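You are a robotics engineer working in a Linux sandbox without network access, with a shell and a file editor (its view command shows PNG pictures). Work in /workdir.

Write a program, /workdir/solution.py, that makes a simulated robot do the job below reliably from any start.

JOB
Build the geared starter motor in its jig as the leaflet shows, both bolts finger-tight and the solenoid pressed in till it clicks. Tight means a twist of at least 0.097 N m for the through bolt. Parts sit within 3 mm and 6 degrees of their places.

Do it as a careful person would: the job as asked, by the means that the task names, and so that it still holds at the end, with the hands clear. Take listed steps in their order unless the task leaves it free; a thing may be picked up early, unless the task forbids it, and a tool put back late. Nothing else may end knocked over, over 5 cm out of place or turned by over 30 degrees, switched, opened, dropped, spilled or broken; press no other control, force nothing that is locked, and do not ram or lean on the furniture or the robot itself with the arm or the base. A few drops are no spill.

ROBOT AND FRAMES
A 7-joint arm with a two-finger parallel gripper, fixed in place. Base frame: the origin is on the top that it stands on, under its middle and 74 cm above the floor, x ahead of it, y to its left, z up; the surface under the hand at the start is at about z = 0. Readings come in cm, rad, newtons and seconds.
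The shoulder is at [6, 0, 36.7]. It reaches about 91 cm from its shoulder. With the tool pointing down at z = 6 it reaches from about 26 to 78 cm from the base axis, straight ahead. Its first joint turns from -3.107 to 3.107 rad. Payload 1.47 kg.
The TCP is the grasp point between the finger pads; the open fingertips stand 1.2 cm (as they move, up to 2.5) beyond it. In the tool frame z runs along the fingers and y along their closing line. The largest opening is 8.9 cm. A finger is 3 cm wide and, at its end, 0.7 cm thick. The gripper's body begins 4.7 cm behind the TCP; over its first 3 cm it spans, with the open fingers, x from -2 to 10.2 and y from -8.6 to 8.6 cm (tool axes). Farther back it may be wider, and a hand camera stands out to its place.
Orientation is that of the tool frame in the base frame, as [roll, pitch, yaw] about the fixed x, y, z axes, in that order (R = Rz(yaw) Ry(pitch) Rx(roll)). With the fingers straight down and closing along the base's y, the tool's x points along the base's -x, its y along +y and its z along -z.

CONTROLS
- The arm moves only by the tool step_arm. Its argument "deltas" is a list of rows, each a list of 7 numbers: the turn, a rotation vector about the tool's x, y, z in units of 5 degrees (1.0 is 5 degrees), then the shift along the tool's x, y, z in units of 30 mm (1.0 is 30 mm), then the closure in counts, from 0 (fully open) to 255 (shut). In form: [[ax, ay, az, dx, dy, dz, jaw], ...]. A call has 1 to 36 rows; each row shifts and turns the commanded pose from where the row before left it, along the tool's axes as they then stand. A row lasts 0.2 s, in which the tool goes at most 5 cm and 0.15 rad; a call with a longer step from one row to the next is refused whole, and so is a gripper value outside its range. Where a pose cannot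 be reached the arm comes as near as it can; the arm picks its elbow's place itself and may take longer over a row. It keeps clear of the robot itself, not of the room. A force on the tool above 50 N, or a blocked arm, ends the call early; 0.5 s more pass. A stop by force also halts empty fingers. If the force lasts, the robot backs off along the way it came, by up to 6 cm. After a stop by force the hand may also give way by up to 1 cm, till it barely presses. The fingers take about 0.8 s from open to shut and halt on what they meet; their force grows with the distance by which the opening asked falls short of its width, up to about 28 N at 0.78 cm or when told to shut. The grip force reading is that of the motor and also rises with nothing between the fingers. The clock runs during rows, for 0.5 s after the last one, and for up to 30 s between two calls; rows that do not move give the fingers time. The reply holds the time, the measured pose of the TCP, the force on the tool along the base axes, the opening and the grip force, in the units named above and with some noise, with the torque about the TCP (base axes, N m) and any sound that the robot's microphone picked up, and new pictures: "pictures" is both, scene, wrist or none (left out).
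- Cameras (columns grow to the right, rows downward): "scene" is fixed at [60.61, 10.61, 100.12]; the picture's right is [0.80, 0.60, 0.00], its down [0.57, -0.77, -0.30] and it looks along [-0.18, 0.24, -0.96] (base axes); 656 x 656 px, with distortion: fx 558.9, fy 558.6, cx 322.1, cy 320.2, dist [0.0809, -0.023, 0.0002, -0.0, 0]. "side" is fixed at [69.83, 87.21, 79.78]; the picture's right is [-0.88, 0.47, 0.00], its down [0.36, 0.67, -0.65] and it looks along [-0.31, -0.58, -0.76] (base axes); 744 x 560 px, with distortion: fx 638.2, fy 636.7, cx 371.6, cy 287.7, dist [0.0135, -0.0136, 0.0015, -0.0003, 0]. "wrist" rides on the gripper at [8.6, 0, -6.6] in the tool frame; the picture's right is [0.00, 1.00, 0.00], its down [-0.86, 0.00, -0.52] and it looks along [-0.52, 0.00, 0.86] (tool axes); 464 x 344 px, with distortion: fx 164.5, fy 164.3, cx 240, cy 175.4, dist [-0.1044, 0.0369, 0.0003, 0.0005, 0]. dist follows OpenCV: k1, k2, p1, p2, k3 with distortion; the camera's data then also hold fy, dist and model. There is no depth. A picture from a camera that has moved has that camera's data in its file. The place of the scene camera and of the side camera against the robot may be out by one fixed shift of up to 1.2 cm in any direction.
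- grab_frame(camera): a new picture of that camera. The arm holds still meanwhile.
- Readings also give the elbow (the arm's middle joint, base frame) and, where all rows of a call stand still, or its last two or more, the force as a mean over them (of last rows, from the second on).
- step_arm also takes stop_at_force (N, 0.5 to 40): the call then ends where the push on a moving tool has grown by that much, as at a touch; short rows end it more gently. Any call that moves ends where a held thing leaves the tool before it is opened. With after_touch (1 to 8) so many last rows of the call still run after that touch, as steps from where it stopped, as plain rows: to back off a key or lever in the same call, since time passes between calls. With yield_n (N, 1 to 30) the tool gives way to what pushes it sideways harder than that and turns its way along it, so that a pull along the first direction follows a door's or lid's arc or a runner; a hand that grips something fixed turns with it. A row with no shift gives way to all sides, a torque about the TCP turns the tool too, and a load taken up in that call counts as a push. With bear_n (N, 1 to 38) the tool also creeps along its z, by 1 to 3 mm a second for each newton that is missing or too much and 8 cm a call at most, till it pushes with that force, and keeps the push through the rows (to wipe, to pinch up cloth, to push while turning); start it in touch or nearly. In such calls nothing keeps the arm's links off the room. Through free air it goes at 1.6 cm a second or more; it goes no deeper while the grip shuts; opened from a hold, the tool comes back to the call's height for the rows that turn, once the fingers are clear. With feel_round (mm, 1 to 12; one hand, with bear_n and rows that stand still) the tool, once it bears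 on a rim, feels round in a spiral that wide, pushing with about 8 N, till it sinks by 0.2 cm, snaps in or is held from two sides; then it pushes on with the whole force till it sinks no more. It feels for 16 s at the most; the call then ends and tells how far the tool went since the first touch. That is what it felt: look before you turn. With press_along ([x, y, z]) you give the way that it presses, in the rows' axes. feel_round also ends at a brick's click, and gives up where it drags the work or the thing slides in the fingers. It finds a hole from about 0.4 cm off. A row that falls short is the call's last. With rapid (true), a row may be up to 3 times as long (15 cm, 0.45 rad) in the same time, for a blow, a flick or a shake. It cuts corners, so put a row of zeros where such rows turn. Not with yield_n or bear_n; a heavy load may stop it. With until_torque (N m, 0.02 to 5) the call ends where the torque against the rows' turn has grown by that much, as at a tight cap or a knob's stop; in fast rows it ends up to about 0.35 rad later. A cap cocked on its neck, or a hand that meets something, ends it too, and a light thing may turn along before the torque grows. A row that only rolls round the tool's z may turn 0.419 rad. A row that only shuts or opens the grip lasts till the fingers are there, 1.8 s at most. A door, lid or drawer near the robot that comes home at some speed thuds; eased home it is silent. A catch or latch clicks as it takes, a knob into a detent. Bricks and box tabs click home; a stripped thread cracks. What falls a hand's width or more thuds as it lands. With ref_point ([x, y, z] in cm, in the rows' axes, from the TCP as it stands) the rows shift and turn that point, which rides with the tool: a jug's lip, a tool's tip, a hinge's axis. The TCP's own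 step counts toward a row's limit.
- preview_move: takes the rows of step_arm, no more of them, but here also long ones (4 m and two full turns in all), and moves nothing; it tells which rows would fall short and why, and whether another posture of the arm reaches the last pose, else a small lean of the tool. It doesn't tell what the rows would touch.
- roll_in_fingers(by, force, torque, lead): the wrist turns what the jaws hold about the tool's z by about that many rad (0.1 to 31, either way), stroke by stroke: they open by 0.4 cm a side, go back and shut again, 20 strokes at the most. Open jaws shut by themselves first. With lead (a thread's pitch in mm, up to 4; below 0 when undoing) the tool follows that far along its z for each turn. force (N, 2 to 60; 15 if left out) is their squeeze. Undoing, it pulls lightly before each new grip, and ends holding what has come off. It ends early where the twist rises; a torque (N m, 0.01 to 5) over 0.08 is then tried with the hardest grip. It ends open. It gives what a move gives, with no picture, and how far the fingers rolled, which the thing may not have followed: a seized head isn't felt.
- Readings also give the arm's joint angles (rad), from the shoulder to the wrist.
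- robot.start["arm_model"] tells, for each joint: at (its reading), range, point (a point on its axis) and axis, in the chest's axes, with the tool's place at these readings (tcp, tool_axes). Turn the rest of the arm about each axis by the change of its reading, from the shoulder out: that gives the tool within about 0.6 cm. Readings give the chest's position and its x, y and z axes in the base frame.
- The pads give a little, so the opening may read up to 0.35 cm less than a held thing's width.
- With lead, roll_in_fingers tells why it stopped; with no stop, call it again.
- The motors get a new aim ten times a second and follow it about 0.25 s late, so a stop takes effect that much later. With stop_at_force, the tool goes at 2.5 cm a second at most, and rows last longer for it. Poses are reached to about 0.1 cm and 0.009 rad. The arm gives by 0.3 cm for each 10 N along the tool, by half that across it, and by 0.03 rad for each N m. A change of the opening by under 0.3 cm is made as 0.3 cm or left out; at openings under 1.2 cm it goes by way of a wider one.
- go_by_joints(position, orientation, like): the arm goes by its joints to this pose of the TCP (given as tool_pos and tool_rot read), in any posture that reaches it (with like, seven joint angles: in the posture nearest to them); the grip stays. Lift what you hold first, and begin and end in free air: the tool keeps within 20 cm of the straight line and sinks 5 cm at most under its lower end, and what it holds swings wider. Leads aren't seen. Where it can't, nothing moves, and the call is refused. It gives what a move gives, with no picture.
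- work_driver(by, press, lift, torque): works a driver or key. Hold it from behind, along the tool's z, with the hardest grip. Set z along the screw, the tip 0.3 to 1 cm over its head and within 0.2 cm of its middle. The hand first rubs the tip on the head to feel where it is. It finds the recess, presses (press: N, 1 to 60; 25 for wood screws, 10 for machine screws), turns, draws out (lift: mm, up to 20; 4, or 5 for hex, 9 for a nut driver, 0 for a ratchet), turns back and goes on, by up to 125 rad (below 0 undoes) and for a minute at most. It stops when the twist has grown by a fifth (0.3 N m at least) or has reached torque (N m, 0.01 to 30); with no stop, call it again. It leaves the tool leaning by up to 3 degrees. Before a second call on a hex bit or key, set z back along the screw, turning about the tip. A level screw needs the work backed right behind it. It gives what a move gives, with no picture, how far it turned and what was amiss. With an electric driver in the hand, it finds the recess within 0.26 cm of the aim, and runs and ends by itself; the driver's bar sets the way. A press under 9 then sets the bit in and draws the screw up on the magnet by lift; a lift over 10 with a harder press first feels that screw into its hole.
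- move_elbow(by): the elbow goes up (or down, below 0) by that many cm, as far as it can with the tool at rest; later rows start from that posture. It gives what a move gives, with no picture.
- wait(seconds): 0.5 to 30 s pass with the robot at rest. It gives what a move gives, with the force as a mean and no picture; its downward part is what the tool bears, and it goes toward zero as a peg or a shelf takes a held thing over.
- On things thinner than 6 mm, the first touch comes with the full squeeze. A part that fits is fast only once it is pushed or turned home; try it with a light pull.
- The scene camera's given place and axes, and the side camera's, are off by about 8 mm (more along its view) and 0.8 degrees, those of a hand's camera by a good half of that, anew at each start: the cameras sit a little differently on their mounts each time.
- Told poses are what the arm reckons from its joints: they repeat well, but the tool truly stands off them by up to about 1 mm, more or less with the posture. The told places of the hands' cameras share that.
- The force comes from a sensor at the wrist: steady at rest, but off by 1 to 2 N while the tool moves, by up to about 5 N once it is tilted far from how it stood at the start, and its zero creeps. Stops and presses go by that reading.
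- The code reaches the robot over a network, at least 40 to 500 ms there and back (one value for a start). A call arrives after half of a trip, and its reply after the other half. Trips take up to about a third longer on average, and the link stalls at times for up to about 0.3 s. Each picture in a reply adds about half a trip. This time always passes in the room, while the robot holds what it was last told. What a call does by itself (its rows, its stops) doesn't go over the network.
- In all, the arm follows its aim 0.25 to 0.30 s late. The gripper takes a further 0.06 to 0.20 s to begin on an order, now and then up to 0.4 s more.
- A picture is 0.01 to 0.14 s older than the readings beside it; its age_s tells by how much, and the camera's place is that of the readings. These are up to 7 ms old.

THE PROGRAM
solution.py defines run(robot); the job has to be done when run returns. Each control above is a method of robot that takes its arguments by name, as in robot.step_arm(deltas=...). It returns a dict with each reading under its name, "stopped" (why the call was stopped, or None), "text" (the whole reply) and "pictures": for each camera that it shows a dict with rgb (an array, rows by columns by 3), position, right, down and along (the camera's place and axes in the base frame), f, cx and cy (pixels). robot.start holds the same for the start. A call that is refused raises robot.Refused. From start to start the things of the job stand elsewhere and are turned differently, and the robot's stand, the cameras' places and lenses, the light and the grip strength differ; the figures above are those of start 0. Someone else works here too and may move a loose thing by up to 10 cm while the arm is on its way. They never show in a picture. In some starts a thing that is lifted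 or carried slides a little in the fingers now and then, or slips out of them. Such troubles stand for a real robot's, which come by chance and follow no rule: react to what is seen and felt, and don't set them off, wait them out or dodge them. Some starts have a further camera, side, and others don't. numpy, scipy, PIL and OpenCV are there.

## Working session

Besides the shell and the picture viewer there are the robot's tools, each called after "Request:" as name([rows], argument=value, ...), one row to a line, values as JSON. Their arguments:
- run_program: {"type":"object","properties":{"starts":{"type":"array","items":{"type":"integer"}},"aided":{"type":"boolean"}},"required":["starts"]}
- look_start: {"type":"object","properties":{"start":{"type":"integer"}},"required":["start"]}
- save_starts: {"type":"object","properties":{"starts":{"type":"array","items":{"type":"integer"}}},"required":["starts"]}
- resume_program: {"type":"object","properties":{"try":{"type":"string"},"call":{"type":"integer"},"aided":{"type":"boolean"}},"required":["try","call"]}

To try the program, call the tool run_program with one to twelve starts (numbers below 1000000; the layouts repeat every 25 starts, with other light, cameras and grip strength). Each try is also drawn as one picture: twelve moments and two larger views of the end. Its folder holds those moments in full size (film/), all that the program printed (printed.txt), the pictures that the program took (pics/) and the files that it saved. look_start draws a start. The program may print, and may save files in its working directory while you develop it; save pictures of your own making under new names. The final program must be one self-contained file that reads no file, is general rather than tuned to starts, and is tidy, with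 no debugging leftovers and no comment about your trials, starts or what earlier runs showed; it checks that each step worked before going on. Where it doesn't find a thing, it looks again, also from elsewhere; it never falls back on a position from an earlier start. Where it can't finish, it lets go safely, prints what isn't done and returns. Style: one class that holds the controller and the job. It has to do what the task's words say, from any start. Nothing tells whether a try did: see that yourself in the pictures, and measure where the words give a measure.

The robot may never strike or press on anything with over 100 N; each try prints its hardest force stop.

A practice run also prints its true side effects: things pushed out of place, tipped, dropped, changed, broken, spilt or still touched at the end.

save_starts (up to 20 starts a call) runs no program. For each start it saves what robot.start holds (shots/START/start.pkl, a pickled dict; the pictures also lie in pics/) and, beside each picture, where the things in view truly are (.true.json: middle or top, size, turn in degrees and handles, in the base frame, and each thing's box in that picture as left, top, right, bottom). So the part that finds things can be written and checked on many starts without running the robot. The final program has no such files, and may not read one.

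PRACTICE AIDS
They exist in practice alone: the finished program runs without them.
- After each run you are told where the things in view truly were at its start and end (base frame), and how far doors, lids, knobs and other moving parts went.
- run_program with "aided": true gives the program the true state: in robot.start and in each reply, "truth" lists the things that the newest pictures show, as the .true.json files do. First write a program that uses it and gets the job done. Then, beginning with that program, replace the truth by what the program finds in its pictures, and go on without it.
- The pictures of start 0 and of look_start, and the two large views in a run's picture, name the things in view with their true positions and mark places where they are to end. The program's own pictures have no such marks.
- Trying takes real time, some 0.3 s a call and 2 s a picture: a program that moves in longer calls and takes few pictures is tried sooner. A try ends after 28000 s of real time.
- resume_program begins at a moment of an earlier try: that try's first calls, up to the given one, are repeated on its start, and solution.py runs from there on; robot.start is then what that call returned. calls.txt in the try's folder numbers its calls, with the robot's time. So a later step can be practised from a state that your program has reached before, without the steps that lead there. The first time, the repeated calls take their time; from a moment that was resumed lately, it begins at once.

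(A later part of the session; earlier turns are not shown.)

```bash
cd /workdir && sed -n 1,420p solution.py
```

```text
"""Builds the geared starter motor in its jig, in the order of the leaflet.

Each thing is modelled as a few coloured prisms. The same models serve to find it in a
picture, to fit its pose to the picture's edges and to keep the hand clear of it.
Lengths are in cm, angles in rad, poses are 4 x 4 matrices in the base frame.
"""
import itertools
import re
from collections import Counter, namedtuple
from contextlib import suppress
from functools import lru_cache

import cv2
import numpy as np
from scipy.spatial.transform import Rotation

# ------------------------------------------------------------------------------ poses

UP = np.array([0.0, 0.0, 1.0])


def wrap(angle, period=2 * np.pi):
    return (angle + period / 2) % period - period / 2


def shift(x=0.0, y=0.0, z=0.0):
    pose = np.eye(4)
    pose[:3, 3] = x, y, z
    return pose


def turn(x=0.0, y=0.0, z=0.0):
    pose = np.eye(4)
    pose[:3, :3] = Rotation.from_rotvec([x, y, z]).as_matrix()
    return pose


def turn_about(point, vector):
    return shift(*point) @ turn(*vector) @ shift(*-np.asarray(point))


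def inverse(pose):
    return np.linalg.inv(pose)


def apply(pose, points):
    return np.asarray(points, float) @ pose[:3, :3].T + pose[:3, 3]


def unit(vectors):
    return vectors / np.maximum(np.linalg.norm(vectors, axis=-1, keepdims=True), 1e-9)


def heading(angles):
    return np.stack([np.cos(angles), np.sin(angles), np.zeros_like(angles)], -1)


def swing(a, b):
    """The shortest rotation vector that takes direction a to direction b."""
    axis = np.cross(a, b)
    return unit(axis) * np.arctan2(np.linalg.norm(axis), np.dot(a, b))


def spin_of(pose):
    return Rotation.from_matrix(pose[:3, :3]).as_rotvec()


def between(a, b, share):
    return shift(*share * (b[:3, 3] - a[:3, 3])) @ a @ turn(*share * spin_of(inverse(a) @ b))


def yaw_of(pose):
    return np.arctan2(pose[1, 0], pose[0, 0])


def tilt_of(pose):
    return np.arccos(np.clip(pose[2, 2], -1, 1))


def apart(a, b):
    """The level distance between two poses."""
    return np.linalg.norm(a[:2, 3] - b[:2, 3])


# ----------------------------------------------------------------------------- models

LIGHT, GREY, STEEL, DARK, BLACK, BRASS, OCHRE, GOLD, COPPER, RUST, BLUE, WOOD = range(12)
BRIGHTNESS = np.array([200, 105, 105, 42, 15, 200, 105, 120, 115, 65, 85, 110])
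WALL_COLOUR = {LIGHT: GREY, GREY: GREY, STEEL: DARK, DARK: BLACK, BLACK: BLACK, BRASS: OCHRE,
               OCHRE: OCHRE, GOLD: GOLD, COPPER: RUST, BLUE: DARK}
FACETS = heading(np.arange(24) * np.pi / 12)

Prism = namedtuple('Prism', 'circles low high top wall holes planes reach centre radius')
Model = namedtuple('Model', 'prisms points tangents')
Thing = namedtuple('Thing', 'model pose')


def prism(circles, low, high, colour, holes=(), wall=None):
    """The convex hull of circles (x, y, r), counterclockwise, between two heights.

    Holes are (x, y, r, depth of the chamfer)."""
    circles = np.array(circles, float)
    sides = np.vstack([FACETS, heading(hull_angles(circles))])
    reach = (sides[:, :2] @ circles[:, :2].T + circles[:, 2]).max(1)
    middle = circles[:, :2].mean(0)
    across = (np.linalg.norm(circles[:, :2] - middle, axis=1) + circles[:, 2]).max()
    return Prism(circles, low, high, colour, WALL_COLOUR[colour] if wall is None else wall,
                 holes, np.vstack([UP, -UP, sides]), np.r_[high, -low, reach],
                 np.r_[middle, (low + high) / 2], np.hypot(across, (high - low) / 2))


def disc(radius, low, high, colour, bore=0.0, chamfer=0.0, at=(0, 0), wall=None):
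    holes = [(*at, bore, chamfer)] if bore else ()
    return prism([(*at, radius)], low, high, colour, holes, wall)


def box(x0, x1, y0, y1, low, high, colour, holes=()):
    return prism([(x0, y0, 0), (x1, y0, 0), (x1, y1, 0), (x0, y1, 0)], low, high, colour, holes)


def hull_angles(circles):
    """Directions of the outward normals of the straight sides of a hull of circles."""
    if len(circles) == 1:
        return np.zeros(0)
    step = np.roll(circles, -1, 0) - circles
    return np.arctan2(step[:, 1], step[:, 0]) - np.arccos(-step[:, 2] / np.hypot(*step[:, :2].T))


def outline(circles, height):
    """Rows of (point, tangent) round a hull of circles."""
    def fractions(length):
        count = int(np.ceil(min(length / 0.12, 8 * np.sqrt(length))))
        return (np.arange(count) + 0.5) / max(count, 1)

    def row(circle, angle):
        x, y, r = circle
        c, s = np.cos(angle), np.sin(angle)
        return x + r * c, y + r * s, height, -s, c, 0

    circles = np.asarray(circles, float)
    if len(circles) == 1:
        return [row(circles[0], 2 * np.pi * f) for f in fractions(2 * np.pi * circles[0, 2])]
    rows, angles = [], hull_angles(circles)
    for i, (a, b) in enumerate(zip(circles, np.roll(circles, -1, 0))):
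        arc = (angles[i] - angles[i - 1]) % (2 * np.pi)
        rows += [row(a, angles[i - 1] + arc * f) for f in fractions(arc * a[2] / 2)]
        rows += [row(a + (b - a) * f, angles[i]) for f in fractions(np.hypot(*(b - a)[:2]) / 2)]
    return rows


def model(*prisms):
    rows = []
    for p in prisms:
        rows += outline(p.circles, p.high) + outline(p.circles, p.low)
        for x, y, r, chamfer in p.holes:
            rows += outline([(x, y, r)], p.high - chamfer) + outline([(x, y, r)], p.low + chamfer)
    rows = np.array(rows)
    return Model(prisms, rows[:, :3], rows[:, 3:])


def height_of(shape):
    return shape.points[:, 2].max()


def middle_of(thing):
    return apply(thing.pose, height_of(thing.model) / 2 * UP)


PINS = 1.35 * heading(np.radians([90, 210, 330]))
BOLT_SPAN = 4.0
SOCKET_Y = -5.6
DECK = 6.0
DECK_TINT = np.array([1.0, 1.0, 0.96])

JIG = model(
    prism([(BOLT_SPAN, 0, 1.0), (0, 0, 3.5), (-BOLT_SPAN, 0, 1.0), (0, SOCKET_Y, 2.3)],
          4.4, DECK, LIGHT,
          [(0, 0, 1.485, 0.23), (0, SOCKET_Y, 0.94, 0.24),
           (BOLT_SPAN, 0, 0.335, 0.25), (-BOLT_SPAN, 0, 0.335, 0.25)]),
    box(-7.82, 7.82, -11.0, 7.45, 0, 0.6, BLUE),
    *[disc(0.8, 0.6, 0.85, LIGHT, at=(x, y), wall=LIGHT)
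      for x in (-6.8, 6.8) for y in (-9.97, 6.42)])
SHAFT = model(
    disc(0.5, 0, 1.0, LIGHT), disc(1.1, 1.0, 2.4, GREY), disc(1.44, 2.4, 5.2, STEEL),
    disc(2.18, 5.2, 5.97, STEEL),
    *[disc(0.24, 5.97, 6.95, LIGHT, at=pin[:2], wall=DARK) for pin in PINS])
PLANET = model(disc(0.82, 0, 1.0, BRASS, 0.27, 0.02))
RING = model(disc(2.7, 0, 2.35, LIGHT, 2.22))
SHIELD = model(disc(2.2, 0, 0.16, LIGHT, 0.53, 0.06), disc(2.7, 0.16, 0.4, LIGHT, 0.53),
               disc(1.16, 0.4, 1.4, LIGHT, 0.53, 0.2))
ARMATURE = model(
    disc(0.47, 0, 2.4, LIGHT), disc(1.6, 2.4, 2.9, COPPER), disc(2.0, 2.9, 6.3, GREY),
    disc(1.7, 6.3, 6.8, COPPER), disc(1.1, 6.8, 8.5, COPPER), disc(0.4, 8.5, 9.72, LIGHT))
CASING = model(
    disc(3.1, 0, 6.78, DARK, 2.75), disc(3.1, 6.78, 7.41, LIGHT, 2.75, wall=LIGHT),
    disc(3.1, 7.41, 8.2, DARK, 2.75), disc(2.76, 4.0, 7.62, DARK, 2.09))
BRUSH_PLATE = model(
    disc(3.08, 0, 0.3, COPPER, 1.16),
    box(1.4, 2.4, -0.6, 0.6, 0.3, 1.3, BRASS), box(-2.4, -1.4, -0.6, 0.6, 0.3, 1.3, BRASS),
    box(-0.6, 0.6, 1.4, 2.4, 0.3, 1.3, BRASS), box(-0.6, 0.6, -2.4, -1.4, 0.3, 1.3, BRASS))
COVER = model(
    disc(3.1, 0, 1.5, LIGHT, 2.75),
    prism([(BOLT_SPAN, 0, 0.9), (0, 0, 3.1), (-BOLT_SPAN, 0, 0.9), (0, 0, 3.1)], 1.5, 2.1, LIGHT,
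          [(BOLT_SPAN, 0, 0.35, 0.13), (-BOLT_SPAN, 0, 0.35, 0.13), (0, 0, 0.44, 0.06)]),
    disc(1.17, 2.1, 3.2, LIGHT))
BOLT = model(
    disc(0.3, 0, 11.45, GOLD), disc(0.75, 11.45, 11.6, BRASS),
    prism(0.68 * heading(np.arange(6) * np.pi / 3), 11.6, 12.6, BRASS))
BOLT_HEAD = model(*BOLT.prisms[1:])
SOLENOID = model(
    disc(0.9, 0, 1.5, GREY), disc(2.0, 1.5, 5.45, BRASS), disc(1.9, 5.45, 6.4, DARK),
    *[disc(r, low, high, COPPER, at=(x, 0))
      for x in (-1, 1) for r, low, high in ((0.5, 6.4, 6.85), (0.28, 6.85, 7.58))])

# The racks and the deck's props are given in the jig's frame, the robot's stand in the base frame.
RACKS = model(box(13.9, 20.1, -13.6, 8.6, 0, 5.6, OCHRE), box(24.9, 28.1, -6.1, 4.1, 0, 5.6, OCHRE),
              disc(2.4, 0.6, 4.2, GREY, 1.7), box(-3.0, 3.0, -4.3, -2.0, 0.6, 4.2, BLUE))
STAND = model(box(-13.5, 14.3, -13.5, 21.5, 5.0, 10.2, DARK), disc(12.0, 0, 5.0, DARK),
              disc(6.0, 10.2, 30.0, LIGHT, at=(6, 0)))
LEAFLET = model(box(-21, 21, 0.3, 29.7, -0.1, 0, LIGHT))
LEAFLET_SLOPE = np.radians(63)
# The leaflet with the space that it overhangs, into which a hand cannot come down.
LEAFLET_WEDGE = model(prism([(0.3, 0, 0), (6.1, -12.0, 0), (29.7, 0, 0)], -21, 21, LIGHT))


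def fingertip(opening):
    """How far the fingertips stand beyond the TCP; the fingers swing on 5.5 cm links."""
    return np.sqrt(5.5 ** 2 - (opening / 2 - 0.89) ** 2) - 3.0


def hand_prisms(opening):
    """The fingers, knuckles and palm in the tool frame."""
    tip, half = fingertip(opening), opening / 2
    prisms = [box(-2, 2, -5, 5, -7.7, -4.7, LIGHT)]
    for inner, outer, low, high in ((0, 0.75, 3.7, 0), (0.2, 2.2, 5.0, 3.7), (0.2, 4.1, 8.5, 5.0)):
        for side in (-1, 1):
            y0, y1 = sorted((side * (half + inner), side * (half + outer)))
            prisms.append(box(-1.55, 1.55, y0, y1, tip - low, tip - high, BLACK))
    return prisms


@lru_cache(64)
def hand_model(opening):
    """The hand with its camera and the wrist, and points on their outside, in the tool frame."""
    prisms = hand_prisms(opening) + [
        box(-3.8, 3.8, -5.2, 5.2, -15, -7.7, LIGHT), disc(4.8, -29, -15, LIGHT),
        box(3.8, 11.0, -2.2, 2.2, -12, -5.6, BLACK), box(-6.3, -2, -2.3, 2.3, -13, -7.7, BLACK)]
    points = []
    for p in prisms:
        stride, rise = (1, 0.7) if p.high > 0 else (3, 2.5)
        for height in np.linspace(p.low, p.high, 2 + int((p.high - p.low) / rise)):
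            points += [row[:3] for row in outline(p.circles, height)[::stride]]
            points += [(x, y, height) for x, y, _ in p.circles]
    return Model(prisms, np.array(points), None)


def clearance(points, things, limit=3.0):
    """The least distance from the points to the things, up to a limit; negative inside."""
    least = limit
    for shape, pose in things:
        local = apply(inverse(pose), points)
        for p in shape.prisms:
            near = local[np.linalg.norm(local - p.centre, axis=1) < p.radius + limit]
            if len(near):
                least = min(least, (near @ p.planes.T - p.reach).max(1).min())
    return least


def points_of(things, stride=1):
    return np.vstack([apply(pose, shape.points[::stride]) for shape, pose in things])


def room_round(movers, things, limit):
    """The least gap between what moves and the things or the bench, up to a limit."""
    points = points_of(movers)
    return min(clearance(points, things, limit), clearance(points_of(things, 3), movers, limit),
               max(10 * points[:, 2].min(), -1.0))


def cast(things, origin, rays, grow=0.0):
    """Distance and colour of what each unit ray meets first; inf and WOOD for none."""
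    depth, colour = np.full(len(rays), np.inf), np.full(len(rays), WOOD)
    for shape, pose in things:
        eye, local = apply(inverse(pose), origin), rays @ pose[:3, :3]
        for p in shape.prisms:
            towards = p.centre - eye
            index = np.flatnonzero(towards @ towards - (local @ towards) ** 2
                                   < (p.radius + 2 * abs(grow)) ** 2)
            if not len(index):
                continue
            d = local[index]
            rate = d @ p.planes.T + 1e-12
            t = (p.reach + grow - p.planes @ eye) / rate
            entries = np.where(rate < 0, t, -np.inf)
            enter, leave = entries.max(1), np.where(rate > 0, t, np.inf).min(1)
            lit = (p.planes @ pose[2, :3])[entries.argmax(1)] > 0.6
            for x, y, r, _ in p.holes:
                offset = eye[:2] - (x, y)
                inside = np.linalg.norm(offset + enter[:, None] * d[:, :2], axis=1) < r - grow
                a, b = (d[:, :2] ** 2).sum(1) + 1e-12, d[:, :2] @ offset
                root = np.sqrt(np.maximum(b * b - a * (offset @ offset - (r - grow) ** 2), 0))
                enter = np.where(inside, (root - b) / a, enter)
                lit &= ~inside
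            hit = (enter < leave) & (enter > 0) & (enter < depth[index])
            depth[index[hit]] = enter[hit]
            colour[index[hit]] = np.where(lit[hit], p.top, p.wall)
    return depth, colour


# ----------------------------------------------------------------------------- vision

View = namedtuple('View', 'pose focal centre dist image maps hand')
Match = namedtuple('Match', 'points found normals polarity expected')
Fit = namedtuple('Fit', 'pose score')


def colour_maps(image):
    """For each model colour, how well each pixel agrees with it (0 to 1)."""
    def ramp(value, zero, one):
        return np.clip((value - zero) / (one - zero), 0, 1)

    red, green, blue = cv2.split(cv2.GaussianBlur(image, (0, 0), 0.6))
    a, b = np.log((red + 10) / (green + 10)), np.log((blue + 10) / (green + 10))
    warmth, yellow = a - b, -a - b
    neutral = ramp(warmth, 0.30, 0.20) * ramp(warmth, -0.24, -0.14)
    black = ramp(np.maximum(red, blue), 70, 45)
    brass = ramp(yellow, 0.13, 0.26)
    copper = ramp(a, 0.33, 0.43) * ramp(yellow, 0.25, 0.1)
    maps = {LIGHT: neutral * ramp(green, 100, 145), GREY: neutral * ramp(green, 25, 55),
            STEEL: neutral * ramp(green, 35, 55) * ramp(green, 180, 150),
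            DARK: np.maximum(black, neutral * ramp(green, 130, 90)), BLACK: black,
            BRASS: brass * ramp(green, 90, 130), OCHRE: brass, GOLD: ramp(yellow, 0.16, 0.48),
            COPPER: copper, RUST: copper, BLUE: ramp(warmth, -0.06, -0.16)}
    return [maps[colour].astype(np.float32) for colour in range(WOOD)]


def make_view(picture, gains=1.0, mount=np.eye(4), hand=()):
    """A picture with its camera's pose, corrected for the colour cast and the error of the mount."""
    pose = shift(*picture['position'])
    axes = np.array([picture['right'], picture['down'], picture['along']]).T
    pose[:3, :3] = Rotation.from_matrix(axes).as_matrix()
    image = np.asarray(picture['rgb'], np.float32)
    return View(pose @ mount, np.array([picture['f'], picture.get('fy', picture['f'])]),
                np.array([picture['cx'], picture['cy']]), picture.get('dist', np.zeros(5)),
                image, colour_maps(image * gains), list(hand))


def project(view, points):
    local = (points - view.pose[:3, 3]) @ view.pose[:3, :3]
    depth = np.maximum(local[..., 2], 0.1)
    x, y = np.clip(local[..., 0] / depth, -1.9, 1.9), np.clip(local[..., 1] / depth, -1.9, 1.9)
    k1, k2, p1, p2, k3 = view.dist
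    limit = 1.5 * np.sum((view.centre / view.focal) ** 2)
    r2 = np.minimum(x * x + y * y, limit)
    gain = 1 + r2 * (k1 + r2 * (k2 + r2 * k3))
    bent = np.stack([x * gain + 2 * p1 * x * y + p2 * (r2 + 2 * x * x),
                     y * gain + 2 * p2 * x * y + p1 * (r2 + 2 * y * y)], -1)
    return bent * view.focal + view.centre


def in_picture(view, pixels, margin=3):
    size = np.array(view.image.shape[1::-1])
    return ((pixels > margin) & (pixels < size - 1 - margin)).all(-1)


def sample(image, pixels, method=cv2.INTER_LINEAR):
    return cv2.remap(image, pixels.astype(np.float32), None, method,
                     borderMode=cv2.BORDER_REPLICATE)


def white_balance(view, jig):
    """Gains for red, green and blue that give the jig's bare deck its own grey."""
    spots = apply(jig, [(x, SOCKET_Y / 2, DECK) for x in np.linspace(-2, 2, 17)])
    colour = np.median(sample(view.image, project(view, spots)[None])[0], axis=0) + 1
    return DECK_TINT * colour[1] / colour


def colour_scores(view, shape, poses, radius, others):
    """Slides a drawing of the model, in each of the poses, over a level square.

    Returns the scores by pose, row and column, and the step between the rows and the columns.
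    What the hand or other things hide counts as unknown."""
    eye, nothing = view.pose[:3, 3], (np.zeros((len(poses), 1, 1), np.float32), 1.0)
    middle = apply(poses[0], (shape.points.min(0) + shape.points.max(0)) / 2)
    size = np.ptp(shape.points, axis=0).max()
    cell = max(1.2 * np.linalg.norm(middle - eye) / view.focal[0], size / 50)
    halo = int(np.ceil(max(0.5, size / 20) / cell))
    rays = np.vstack([apply(pose, shape.points[::3]) for pose in poses]) - eye
    if rays[:, 2].max() > -1:
        return nothing
    shadow = eye + rays * ((middle[2] - eye[2]) / rays[:, 2:])
    half = int(np.abs(shadow - middle).max() / cell) + halo + 2
    steps = int(radius / cell)
    if half > 150:
        return nothing
    line = np.arange(-half - steps, half + steps + 1) * cell
    plane = middle + np.stack([*np.meshgrid(line, line), np.zeros((len(line),) * 2)], -1)
    pixels, rays = project(view, plane), unit(plane - eye)
    cover = cast([*others, *view.hand], eye, rays.reshape(-1, 3), 0.1)[0].reshape(plane.shape[:2])
    seen = in_picture(view, pixels, 0) & (cover > np.linalg.norm(plane - eye, axis=-1))
    if not seen.any():
        return nothing
    ground = [np.where(seen, sample(m, pixels), np.float32(0.35)) for m in view.maps]
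    inner = rays[steps:len(line) - steps, steps:len(line) - steps]
    scores = []
    for pose in poses:
        drawing = cast([Thing(shape, pose)], eye, inner.reshape(-1, 3))[1].reshape(inner.shape[:2])
        areas = np.bincount(drawing.ravel(), minlength=WOOD + 1)[:WOOD]
        weights = areas ** 0.7 * np.where(np.arange(WOOD) == GREY, 0.4, 1)
        weights /= max(weights.sum(), 1e-9)
        body = (drawing != WOOD).astype(np.float32)
        rim = cv2.dilate(body, np.ones((2 * halo + 1,) * 2)) - body
        score = np.zeros((2 * steps + 1,) * 2, np.float32)
        for colour in np.flatnonzero(areas):
            kernel = (drawing == colour) / areas[colour] - 0.6 * rim / max(rim.sum(), 1)
            score += weights[colour] * cv2.matchTemplate(ground[colour], kernel.astype(np.float32),
                                                         cv2.TM_CCORR)
        scores.append(score)
    return np.array(scores), cell
```

```bash
cd /workdir && sed -n 745,1250p solution.py
```

```text
CAMERA = np.array([8.6, 0.0, -6.6])
UPPER_ARM, FOREARM, ARM_RADIUS = 29.8, 35.1, 6.0
WIDEST = 8.88
ROLL_LIMIT = 2.7
INNERMOST = 15.0  # for places nearer to its first joint the arm would swing far round
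GIVE = 0.015  # cm for each newton across the tool


def azimuth(point):
    return np.arctan2(point[1] - SHOULDER[1], point[0] - SHOULDER[0])


def radius_of(point):
    return np.linalg.norm(point[:2] - SHOULDER[:2])


def jaw_for(opening):
    return int(np.clip(round((WIDEST - opening) / 0.03497), 0, 255))


def pointing_down(point, yaw, lean=0.0):
    """A tool pose with its x along yaw, leaning about the fingers' closing line."""
    return shift(*point) @ turn(z=yaw) @ turn(x=np.pi) @ turn(y=lean)


def polar(tool):
    """Azimuth, radius and height of the tool round the first joint, its yaw and its lean."""
    point = tool[:3, 3]
    local = turn(z=-azimuth(point)) @ tool
    lean = swing(-UP, local[:3, 2])
    return np.r_[azimuth(point), radius_of(point), point[2], yaw_of(turn(*-lean) @ local), lean]


def from_polar(values):
    return (shift(*SHOULDER[:2]) @ turn(z=values[0]) @ shift(values[1], 0, values[2])
            @ turn(*values[4:]) @ pointing_down((0, 0, 0), values[3]))


def wrist_of(tool):
    inward = unit(apply(inverse(tool), SHOULDER) * (1, 1, 0))
    return apply(tool, 7.6 * inward - 24.7 * UP)


def forearm_of(tool):
    """Points along the forearm from the wrist on, with the elbow up."""
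    inward = apply(turn(*swing(-UP, tool[:3, 2])), -heading(azimuth(tool[:3, 3])))
    wrist = apply(tool, -24.7 * UP) + 7.6 * inward
    back, span = unit(SHOULDER - wrist), np.linalg.norm(SHOULDER - wrist)
    angle = np.arccos(min((span ** 2 + FOREARM ** 2 - UPPER_ARM ** 2) / (2 * span * FOREARM), 1))
    return wrist + np.outer(np.arange(0, 25, 6), apply(turn(*angle * unit(np.cross(back, UP))), back))


def roll_of(tool):
    """How far the last joint is turned from its middle, with the elbow up."""
    x, y, _ = apply(inverse(tool), SHOULDER)
    return max(abs(np.arctan2(y, -x)), abs(polar(tool)[3]))


def reachable(tool):
    return 14.0 < np.linalg.norm(wrist_of(tool) - SHOULDER) < 64.3 and roll_of(tool) < ROLL_LIMIT


def roll_cost(tool):
    roll = roll_of(tool)
    return 0.1 * roll + max(roll - 1.9, 0)


def raised(pose, by):
    return shift(z=by) @ pose


def ways_out(tool):
    """The directions in which the fingers slide off a part: nearly straight up, or lengthwise."""
    return [unit(UP - tool[2, 1] * tool[:3, 1]), -tool[:3, 2]]


def room_over_bench(hand, tool):
    """The hand's gap to the bench; the fingertips may come far nearer than the rest."""
    heights = apply(tool, hand.points)[:, 2]
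    return min(10 * heights.min() - 0.5, heights[hand.points[:, 2] < -2.5].min() - 0.5)


def room_for(hand, tool, things, limit):
    """The least gap round the hand and the forearm in a pose of the tool, up to a limit."""
    room = room_over_bench(hand, tool)
    if room < 0:
        return room
    forearm, furniture = forearm_of(tool), [thing for thing in things if thing.model is not STAND]
    return min(room, room_round([Thing(hand, tool)], things, limit), forearm[0, 2] - ARM_RADIUS,
               clearance(forearm, furniture, limit + ARM_RADIUS) - ARM_RADIUS)


# -------------------------------------------------------------------------------- job

# folds: the turns by which a part is the same in its place (0: round)
# width, flats: its width between the fingers, and the directions in which they may close
# tips, offset: the fingertips' height over its foot, and its place along the fingers' width
# seat, lead: the height of its foot in the jig, and from how far over that it is guided
Part = namedtuple('Part', 'name model folds width flats tips offset seat lead fallen')
# For a part that has fallen over:
# waist, ends: a grip across it (height, width) and one along it (height, width, depth)
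# tilt, rights: the tilt at which it lies, and the tilt from which it comes to stand by itself
# slides: from how far over its seat it slides in by itself
Fallen = namedtuple('Fallen', 'waist ends tilt rights slides')
SQUARE, HEXAGON, ROUND = (np.arange(n) * 2 * np.pi / n for n in (4, 6, 24))
PARTS = {part.name: part for part in (
    Part('drive shaft', SHAFT, 3, 4.3, None, 5.25, 0.0, 1.0, 5.0,
         Fallen((5.6, 4.3), (5.6, 0.75, -1.7), 1.31, 0.0, 2.0)),
    *[Part(f'planet gear {n}', PLANET, 0, 1.6, None, 0.2, offset, 7.0, 1.0,
           Fallen((0.5, 1.6), (0.5, 1.0, 0.45), np.pi / 2, 0.7, 0.0))
      for n, offset in ((1, 0.0), (2, 0.7), (3, 0.7))],
    Part('ring gear', RING, 0, 5.35, None, 0.7, 0.0, DECK, 2.0,
         Fallen((1.2, 5.35), (1.2, 2.4, -1.2), np.pi / 2, 0.8, 0.0)),
    Part('gear shield', SHIELD, 0, 2.2, None, 0.58, 0.0, 8.1, 0.3,
         Fallen((0.28, 5.35), None, np.pi, 1.4, 0.0)),
    Part('armature', ARMATURE, 0, 2.2, None, 7.0, 0.0, 7.0, 2.5,
         Fallen((5.0, 4.0), (5.45, 6.1, -0.58), np.pi / 2, 0.0, 0.0)),
    Part('field casing', CASING, 0, 6.2, None, 5.8, 0.0, DECK, 10.8,
         Fallen((4.5, 6.2), (4.1, 8.2, -1.8), np.pi / 2, 0.3, 0.0)),
    Part('brush plate', BRUSH_PLATE, 4, 4.8, SQUARE, 0.48, 0.0, 14.2, 2.6,
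         Fallen((0.15, 6.15), None, np.pi, 1.37, 0.0)),
    Part('end cover', COVER, 2, 2.2, None, 2.25, 0.0, 14.5, 2.3,
         Fallen((0.9, 6.2), None, np.pi, 1.3, 0.0)),
    *[Part(f'through bolt {n}', BOLT, 0, 1.2, HEXAGON, 11.75, 0.0, 5.6, 11.0,
           Fallen((9.7, 0.6), (12.03, 1.15, -0.38), 1.53, 0.0, 6.0)) for n in (1, 2)],
    Part('solenoid', SOLENOID, 2, 4.0, None, 4.0, -0.4, 4.8, 1.2,
         Fallen((3.8, 4.0), (3.95, 4.9, -1.05), np.pi / 2, 0.06, 0.0)))}
MOTOR = [part for part in PARTS.values() if part.model is not SOLENOID]
BOLTS = [part for part in MOTOR if part.model is BOLT]
ON_BENCH = [PARTS[name] for name in ('end cover', 'brush plate', 'gear shield', 'field casing',
                                     'ring gear', 'drive shaft', 'planet gear 3')]
TALLEST = PARTS['field casing']  # the hand goes down nowhere without knowing where it stands
LEEWAY = model(disc(13.1, 0, height_of(TALLEST.model), DARK))  # where someone may have moved it
IN_RACKS = [(ARMATURE, (16.96, 5.32, 2.7)), (SOLENOID, (16.96, -10.28, 4.1)),
            (BOLT, (26.46, 2.22, 0.0)), (BOLT, (26.46, -4.18, 0.0))]
BENCH = (-41, -27.5), (46, 18)
PLATE_TOP = 0.8
TRAVEL_HEIGHT = 9.8  # over any part that stands on the bench
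CARRY_HEIGHT = 4.0  # over all of them but the tallest
BOLT_STOPS = (1.4, 1.2, 1.0, 0.8, 0.6)  # heights over its thread
THREAD_LENGTH = 0.6
PITCH_MM = 1.0
ADVANCE = PITCH_MM / 10 / (2 * np.pi)
TIGHT_TORQUE = 0.16
LEAST_TORQUE = 0.12
PROBES = [*(0.09 * heading(SQUARE + 0.4)), *(0.2 * heading(HEXAGON)), *(0.37 * heading(ROUND[1::3]))]
NUDGES = [*(6.0 * heading(ROUND[::2])), *(3.0 * heading(ROUND[1::2]))]
INSPECTED = 3.0
# Places on a finger's pad: from its middle towards its lower corner, and from its tip.
# Close by a wall a part can only be nipped with the upper corner of fingers that lean away.
PADS = [(0, 1.2), (0, 0.75), (0.7, 0.8), (0, 0.4), (1.1, 0.45), (1.3, 0.25)]
NIPS = [(-0.8, 0.1), (-1.2, 0.1), (-0.8, -0.05), (-1.2, -0.12)]

# score: how sure it is; over 1 once the hand's camera has seen the part there
Sighting = namedtuple('Sighting', 'model pose score')
# tool: the tool's pose in the part's frame; pivot: the height on the part that is pinched
# way: the direction from which the hand comes
Grip = namedtuple('Grip', 'tool width opening pivot usual cost way', defaults=[UP])
# tool: where the fingers start; move: by how much they slide the part; way: from where they come
Nudge = namedtuple('Nudge', 'opening tool move way')
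# short: how far over that pose the part is let go
Goal = namedtuple('Goal', 'pose short')


def period_of(part):
    """The turn after which a part looks the same; 0 if it is round."""
    count = part.folds or (0 if part.flats is None else len(part.flats))
    return 2 * np.pi / count if count else 0.0


def lie_of(part, pose):
    """How far a part is tilted from standing; the gears stand either way up."""
    tilt = tilt_of(pose)
    return min(tilt, np.pi - tilt) if part.model is PLANET or part.model is RING else tilt


def through_cover(part, seat, pose):
    """Whether a part is a bolt that is well into its hole in the end cover."""
    x, y, z = apply(inverse(pose) @ seat, part.lead * UP)
    return part.model is BOLT and np.hypot(x, y) < 1.1 and 2.0 < z < 12.0 and tilt_of(pose) < 0.4


def in_seat(part, seat, pose):
    """Whether a part is in its seat. A bolt may stand beside its thread: turning draws it in."""
    error = inverse(seat) @ pose
    if part.model is BOLT:
        aside, high = apart(seat, pose), error[2, 3]
        return through_cover(part, seat, pose) and high < 0.7 and aside < (1.15 if high > 0.1 else 0.7)
    off = np.linalg.norm(middle_of(Thing(part.model, pose)) - middle_of(Thing(part.model, seat)))
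    spin = wrap(yaw_of(error), period_of(part)) if part.folds else 0.0
    return off < 0.3 and lie_of(part, error) < 0.08 and abs(spin) < 0.08


def usual_grips(part):
    """The grips from over a part that stands. Leaning fingers take it with their lower corner."""
    yaws = SQUARE[1::2] if part.model is SOLENOID else ROUND if part.flats is None else part.flats
    ways = [(lean, part.offset, 0.0) for lean in np.radians([0, 6, -6])]
    ways += [(side * np.radians(degrees), -side * min(1.35, 0.9 + degrees / 80), 0.0)
             for degrees in (12, 18, 24, 30, 35, 40, 45, 50, 56) for side in (1, -1)]
    ways += [(0.0, along, 1.5) for along in (1.25, -1.25) if part.model is PLANET]
    for (lean, along, extra), yaw in itertools.product(ways, yaws):
        height = part.tips + abs(np.sin(lean)) * (1.5 + np.sign(lean) * along)
        tool = pointing_down(height * UP, yaw, lean) @ shift(-along, 0, -fingertip(part.width))
        yield Grip(tool, part.width, part.width + 1.6, part.tips + 0.4, True, 3 * abs(lean) + extra)


def waists_of(shape):
    """Heights and widths of places along all the round stretches of a model."""
    return [(height, 2 * p.circles[0, 2]) for p in shape.prisms
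            if p.high - p.low > 0.7 and not p.circles[:, :2].any()
            for height in np.linspace(p.low + 0.3, p.high - 0.3, 2 + int((p.high - p.low) / 3))]


def other_grips(part, pose, waist, ends, pads):
    """The grips across a part's waist and on its ends, from all sides that face up.
    The cheapest share the lean evenly between taking the part and holding it upright."""
    up = pose[2, :3]
    level = np.arctan2(up[1], up[0])
    ways = [(turn(z=yaw), *waist, pads) for yaw in (SQUARE[::2] if part.model is COVER else level + ROUND)]
    if ends:
        ways += [(turn(z=level) @ turn(x=angle), *ends[:2], [(0, ends[2]), (0.9, ends[2])])
                 for angle in SQUARE[1::2]]
    for (frame, height, width, places), lean in itertools.product(ways, np.arange(64) * np.pi / 32):
        centred = shift(z=height) @ frame @ pointing_down((0, 0, 0), 0, lean)
        x, y, z = up @ centred[:3, :3]
        if z > -0.48 or abs(y) > 0.45:
            continue
        cost = np.arccos(min(-z, 1)) ** 2 + lie_of(part, centred @ turn(x=np.pi)) ** 2 + 2 * abs(y)
        for (rank, (along, depth)), spare in itertools.product(enumerate(places), (1.6, 0.8)):
            tool = centred @ shift(along * np.copysign(1, x), 0, depth - fingertip(width))
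            yield Grip(tool, width, min(width + spare, WIDEST), height, False, cost + rank / 5 + 3 - spare)


def sweeping_poses(target, floor, way):
    """Poses of the shut fingers just over the floor, at a target or to its sides, the upright first."""
    hand = hand_model(0.0)
    leans = [np.zeros(3)] + [lean * axis for lean in (0.4, 0.7, 1.0) for axis in heading(ROUND[::2])]
    for lean, aside, yaw in itertools.product(leans, (0, 1.2, -1.2), SQUARE + np.arctan2(way[1], way[0])):
        tool = (shift(*target + aside * np.cross(UP, way)) @ turn(*lean) @ pointing_down((0, 0, 0), yaw)
                @ shift(z=-fingertip(0.0)))
        yield raised(tool, floor + 0.25 - apply(tool, hand.points)[:, 2].min())


def squared(part, grip, in_hand):
    """A part's pose in the tool frame once the closing fingers have centred and aligned it."""
    pinch, axis = apply(in_hand, grip.pivot * UP), in_hand[:3, 2]
    aligned = unit(axis * ((0, 1, 0) if abs(axis[1]) > 0.7 else (1, 0, 1)))
    in_hand = shift(y=-pinch[1]) @ turn_about(pinch, swing(axis, aligned)) @ in_hand
    if grip.usual and part.flats is not None:
        return in_hand @ turn(z=wrap(yaw_of(inverse(in_hand)), period_of(part)))
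    return in_hand


class Trouble(Exception):
    """A step did not work."""


class DeadEnd(Exception):
    """Trying again would not help."""


class StarterBuilder:
    """Moves the arm, keeps track of the things on the bench and does the job."""

    def __init__(self, robot):
        self.robot = robot
        self.jaw = 0
        self.mount = np.eye(4)
        self.jig = None
        self.fixed = [Thing(STAND, np.eye(4))]
        self.loose = []
        self.built = {}
        self.hints = []
        self.tried_grasps = []
        self.first_pictures = {}
        self.gains = dict.fromkeys(robot.start['pictures'], 1.0)
        self.held = self.hold = self.in_hand = self.taken_from = None
        self.knocked = self.tight = self.clicked = False
        self.note(robot.start)

    # ---- moving

    def note(self, reply, aim=None):
        """Takes in a reply. Rows count from the pose last asked for, which the arm only meets
        to within its joints' steps, so that pose is kept up from the rows and the readings."""
        self.reply = reply
        self.tool = shift(*reply['tool_pos'])
        self.tool[:3, :3] = Rotation.from_euler('xyz', reply['tool_rot']).as_matrix()
        self.opening = reply['grip_width']
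        self.clicked |= any(sound in str(reply.get('heard')) for sound in ('snap', 'click'))
        if aim is None or np.linalg.norm(self.tool[:3, 3] - aim[:3, 3]) > 0.25:
            self.aim, self.free_moves = self.tool, 0
        elif aim is not self.aim:
            self.free_moves += 1
            self.aim = between(aim, self.tool, max(1 / self.free_moves, 0.25))
        return reply

    def still(self, count=1, **options):
        reply = self.robot.step_arm(deltas=[[0, 0, 0, 0, 0, 0, self.jaw]] * count, **options)
        return self.note(reply, None if 'bear_n' in options else self.aim)

    def follow(self, path, speed=18.0, **options):
        """Goes through the poses in straight lines. Returns whether it got to the end."""
        poses = [self.aim]
        for pose in path:
            last = poses[-1]
            count = int(max(np.linalg.norm(pose[:3, 3] - last[:3, 3]) / (0.2 * speed),
                            np.linalg.norm(spin_of(inverse(last) @ pose)) / 0.14)) + 1
            poses += [between(last, pose, (i + 1) / count) for i in range(count)]
        while len(poses) > 1:
            leg, poses = [self.aim] + poses[1:37], poses[36:]
            steps = [inverse(a) @ b for a, b in zip(leg, leg[1:])]
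            rows = [[*(np.degrees(spin_of(step)) / 5).tolist(), *(step[:3, 3] / 3).tolist(), self.jaw]
                    for step in steps]
            reply = self.robot.step_arm(deltas=rows, **options)
            self.note(reply, None if reply['stopped'] else leg[-1])
            if reply['stopped'] or 'out of reach' in reply['text']:
                return False
        return True

    def route(self, goal):
        """Poses that lead over everything known to stand on the bench, up to over the goal.
        An upright part is kept low on the way, so that it has not far to fall."""
        start, end = polar(self.tool), polar(goal)
        change = end - start
        length = np.hypot(change[0] * max(start[1], end[1]), change[1])
        spin = abs(change[0] + change[3]) + np.linalg.norm(change[4:])
        if length < 0.6 and spin < 0.08:
            return []
        movers, things = self.movers(), self.things('held') + self.hints
        path = [from_polar(values) for values in
                np.linspace(start, end, int(max(length / 3, spin / 0.13)) + 2)]
        floor, least = TRAVEL_HEIGHT, np.linspace(start[2], end[2], len(path))
        if self.held and self.hold.usual:
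            floor, least[1:-1] = max(CARRY_HEIGHT, TRAVEL_HEIGHT * np.linalg.norm(start[4:])), 0
            things += [Thing(LEEWAY, shift(*seen.pose[:2, 3]))
                       for seen in self.loose if seen.model is TALLEST.model]
        heights = np.array([self.free_height(pose, movers, things, floor) for pose in path])
        heights = np.max([heights, np.r_[heights[1:], 0], np.r_[0, heights[:-1]], least], 0)
        heights = np.minimum(np.maximum.accumulate(heights), np.maximum.accumulate(heights[::-1])[::-1])
        return [raised(pose, height - pose[2, 3]) for pose, height in zip(path, heights)]

    def travel(self, goal, tries=2):
        """Goes to a pose. Where the arm gets in its own way, it reaches out and lifts its elbow."""
        path, leaning = self.route(goal) + [goal], goal[2, 2] > -0.85
        for leg in np.array_split(path, len(path) // (10 * tries) + 1):
            if self.follow(leg, 8.0 if self.held or leaning else 18.0):
                self.keep_elbow_up()
                continue
            if not self.reply['stopped']:
                angle, _, height, *turns = polar(self.tool)
                self.follow(self.route(from_polar([angle, 44, height + 2, *turns])))
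                self.keep_elbow_up(0.0)
                if tries > 1:
                    return self.travel(goal, tries - 1)
            if self.held:
                self.check_grip()
            raise Trouble('the arm was stopped on its way')

    def rise(self, by):
        goal = raised(self.aim, by)
        if not any(self.follow([raised(self.aim, 0.5), goal], 5.0) for _ in range(3)):
            raise Trouble('the hand does not come up')

    def keep_elbow_up(self, slack=0.4):
        along = unit(wrist_of(self.tool) - SHOULDER)
        aside, elbow = unit(np.cross(UP, along)), self.reply['elbow'] - SHOULDER
        if abs(np.arctan2(elbow @ aside, elbow @ np.cross(along, aside))) > slack:
            with suppress(self.robot.Refused):
                self.note(self.robot.move_elbow(by=30), self.aim.copy())

    @staticmethod
    def free_height(tool, movers, things, floor):
        def carried():
            return [Thing(shape, tool @ pose) for shape, pose in movers]

        tool = raised(tool, floor - points_of(carried())[:, 2].min())
        while tool[2, 3] < 40 and room_round(carried(), things, 1.6) < 1.5:
            tool = raised(tool, 1.0)
        return tool[2, 3]

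    def movers(self):
        """The hand and what it holds, in the tool frame."""
        hand = [Thing(hand_model(self.opening), np.eye(4))]
        return hand + [Thing(self.held.model, self.in_hand)] if self.held else hand

    def grip(self, opening):
        self.jaw = jaw_for(opening)
        self.still(2)

    def unwind(self):
        """Takes up the plain posture, high over the jig."""
        angle = float(azimuth(self.jig[:3, 3]))
        pose = from_polar([angle, 39, 34, 0, 0, 0, 0])
        with suppress(Trouble):
            self.travel(pose)
        with suppress(self.robot.Refused):
            self.note(self.robot.go_by_joints(
                position=pose[:3, 3].tolist(), like=[angle, 0, 0, 2.2, 0, 1, 0],
                orientation=Rotation.from_matrix(pose[:3, :3]).as_euler('xyz').tolist()))

    # ---- seeing

    def things(self, *but):
        """Everything known on the bench and in the hand, but for those named or given."""
        things = {name: Thing(PARTS[name].model, self.jig @ pose) for name, pose in self.built.items()}
        if self.jig is not None:
            things['jig'] = Thing(JIG, self.jig)
        if self.held:
            things['held'] = Thing(self.held.model, self.tool @ self.in_hand)
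        names = [item for item in but if isinstance(item, str)]
        return (self.fixed + [thing for name, thing in things.items() if name not in names]
                + [Thing(*seen[:2]) for seen in self.loose if all(seen is not item for item in but)])

    def forget(self, sighting):
        self.loose = [seen for seen in self.loose if seen is not sighting]

    def hint_at(self, shape, *poses):
        """Notes where a part of that kind, whose place is not known, may be."""
        self.hints = [hint for hint in self.hints if hint.model is not shape]
        self.hints += [Thing(shape, pose) for pose in poses]

    def look(self):
        picture = self.still(pictures='wrist')['pictures']['wrist']
        fingers = Thing(Model(hand_prisms(self.opening), None, None), self.tool)
        return make_view(picture, self.gains['wrist'], self.mount, [fingers])

    def look_at(self, point, yaw, distance=10.0):
        """A view of a point from as near as the open hand safely gets; None if it gets nowhere."""
        hand, things, outward = hand_model(WIDEST), self.things() + self.hints, azimuth(point)
        for further in range(0, 25, 3):
            for lean in (0.0, 0.25, -0.25, 0.5, 0.75):
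                pose = (turn_about(point, lean * heading(outward - np.pi / 2))
                        @ pointing_down(point + (distance + further) * UP, outward + yaw))
                if (pose[2, 3] > TRAVEL_HEIGHT + 1 and reachable(pose) and reachable(raised(pose, 6))
                        and room_for(hand, pose, things, 3.0) > 2.5):
                    self.jaw = 0
                    with suppress(Trouble):
                        self.travel(pose)
                        return self.look()
                    return None
        return None

    def overview(self, camera='scene'):
        return make_view(self.robot.grab_frame(camera=camera)['pictures'][camera], self.gains[camera])

    @staticmethod
    def spot_jig(view, poses, radius):
        """The jig's pose in a view whose colour cast may not be known yet; None if it is not there."""
        best = Fit(None, 0.68)
        end_for_end = turn_about(JIG.prisms[1].centre, np.pi * UP)
        for red in (1.0, 0.86, 1.16):
            tinted = view._replace(maps=colour_maps(view.image * (red, 1, 1 / red)))
            for rough in colour_search(tinted, JIG, poses, radius, count=2):
                for pose in (rough.pose, rough.pose @ end_for_end):
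                    near = Thing(JIG, scan_level(view, Thing(JIG, pose), [], 1.0))
                    fit = fit_pose([view], near, [], [2, 2, 2, 0, 0, 0.2], (6, 4, 3, 2, 1.5, 1.5))
                    if rough.score > 0.4 and fit.score > best.score:
                        best = fit
            if best.pose is not None:
                break
        return best.pose

    def find_jig(self):
        """Finds the jig with the scene camera, swinging the arm aside if it is in the way."""
        high = raised(self.tool, max(0, 36 - self.tool[2, 3]))
        self.follow([high, high @ turn(z=-self.reply['joint angles'][6] / 2)])
        poses = [shift(30, 0) @ turn(z=a) @ shift(0, 1.8) for a in np.arange(36) * np.pi / 18]
        for angle in (None, -0.9, 0.9, 0.0):
            if angle is not None:
                self.travel(from_polar([angle, 28, 38, 0, 0, 0, 0]))
            self.jig = self.spot_jig(self.overview(), poses, 65)
            if self.jig is not None:
                self.jig[2, 3] = 0
                return
        raise Trouble('the jig was not found')

    def calibrate_hand_camera(self):
        """Looks at the jig from all round to learn the hand camera's mount and colour cast."""
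        def over_jig(yaw, height, back):
            yaw += azimuth(self.jig[:3, 3])
            return pointing_down(apply(self.jig, (0, -2, height)) - back * heading(yaw), yaw)

        self.unwind()
        self.park()
        for camera in sorted(set(self.gains) - {'wrist'}):
            view = self.overview(camera)
            self.first_pictures[camera], seen = view.image, self.spot_jig(view, [self.jig], 5)
            if seen is not None:
                self.gains[camera] = white_balance(view, seen)
        view = self.aligned_overview()
        self.fixed[1:] = [Thing(RACKS, self.jig), self.find_leaflet(view)]
        self.loose = [Sighting(shape, self.jig @ shift(*place), 0.9) for shape, place in IN_RACKS]
        self.survey(view, self.bench_centres())
        views, hand = [], hand_model(self.opening)
        for yaw, height, back in ((2.1, 22, 2), (2.1, 13, 5), (0.7, 13, 0), (0, 22, 6),
                                  (-0.7, 13, 5), (-2.1, 13, 0), (-2.1, 22, 6)):
            pose = over_jig(yaw, height, back)
            while pose[2, 3] < 36 and room_round([Thing(hand, pose)], self.things(), 4.0) < 3.5:
                pose = raised(pose, 1.0)
            self.travel(pose)
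            view = self.look()
            seen = self.spot_jig(view, [self.jig], 5)
            if seen is not None:
                views.append((view, seen))
        if len(views) < 4:
```

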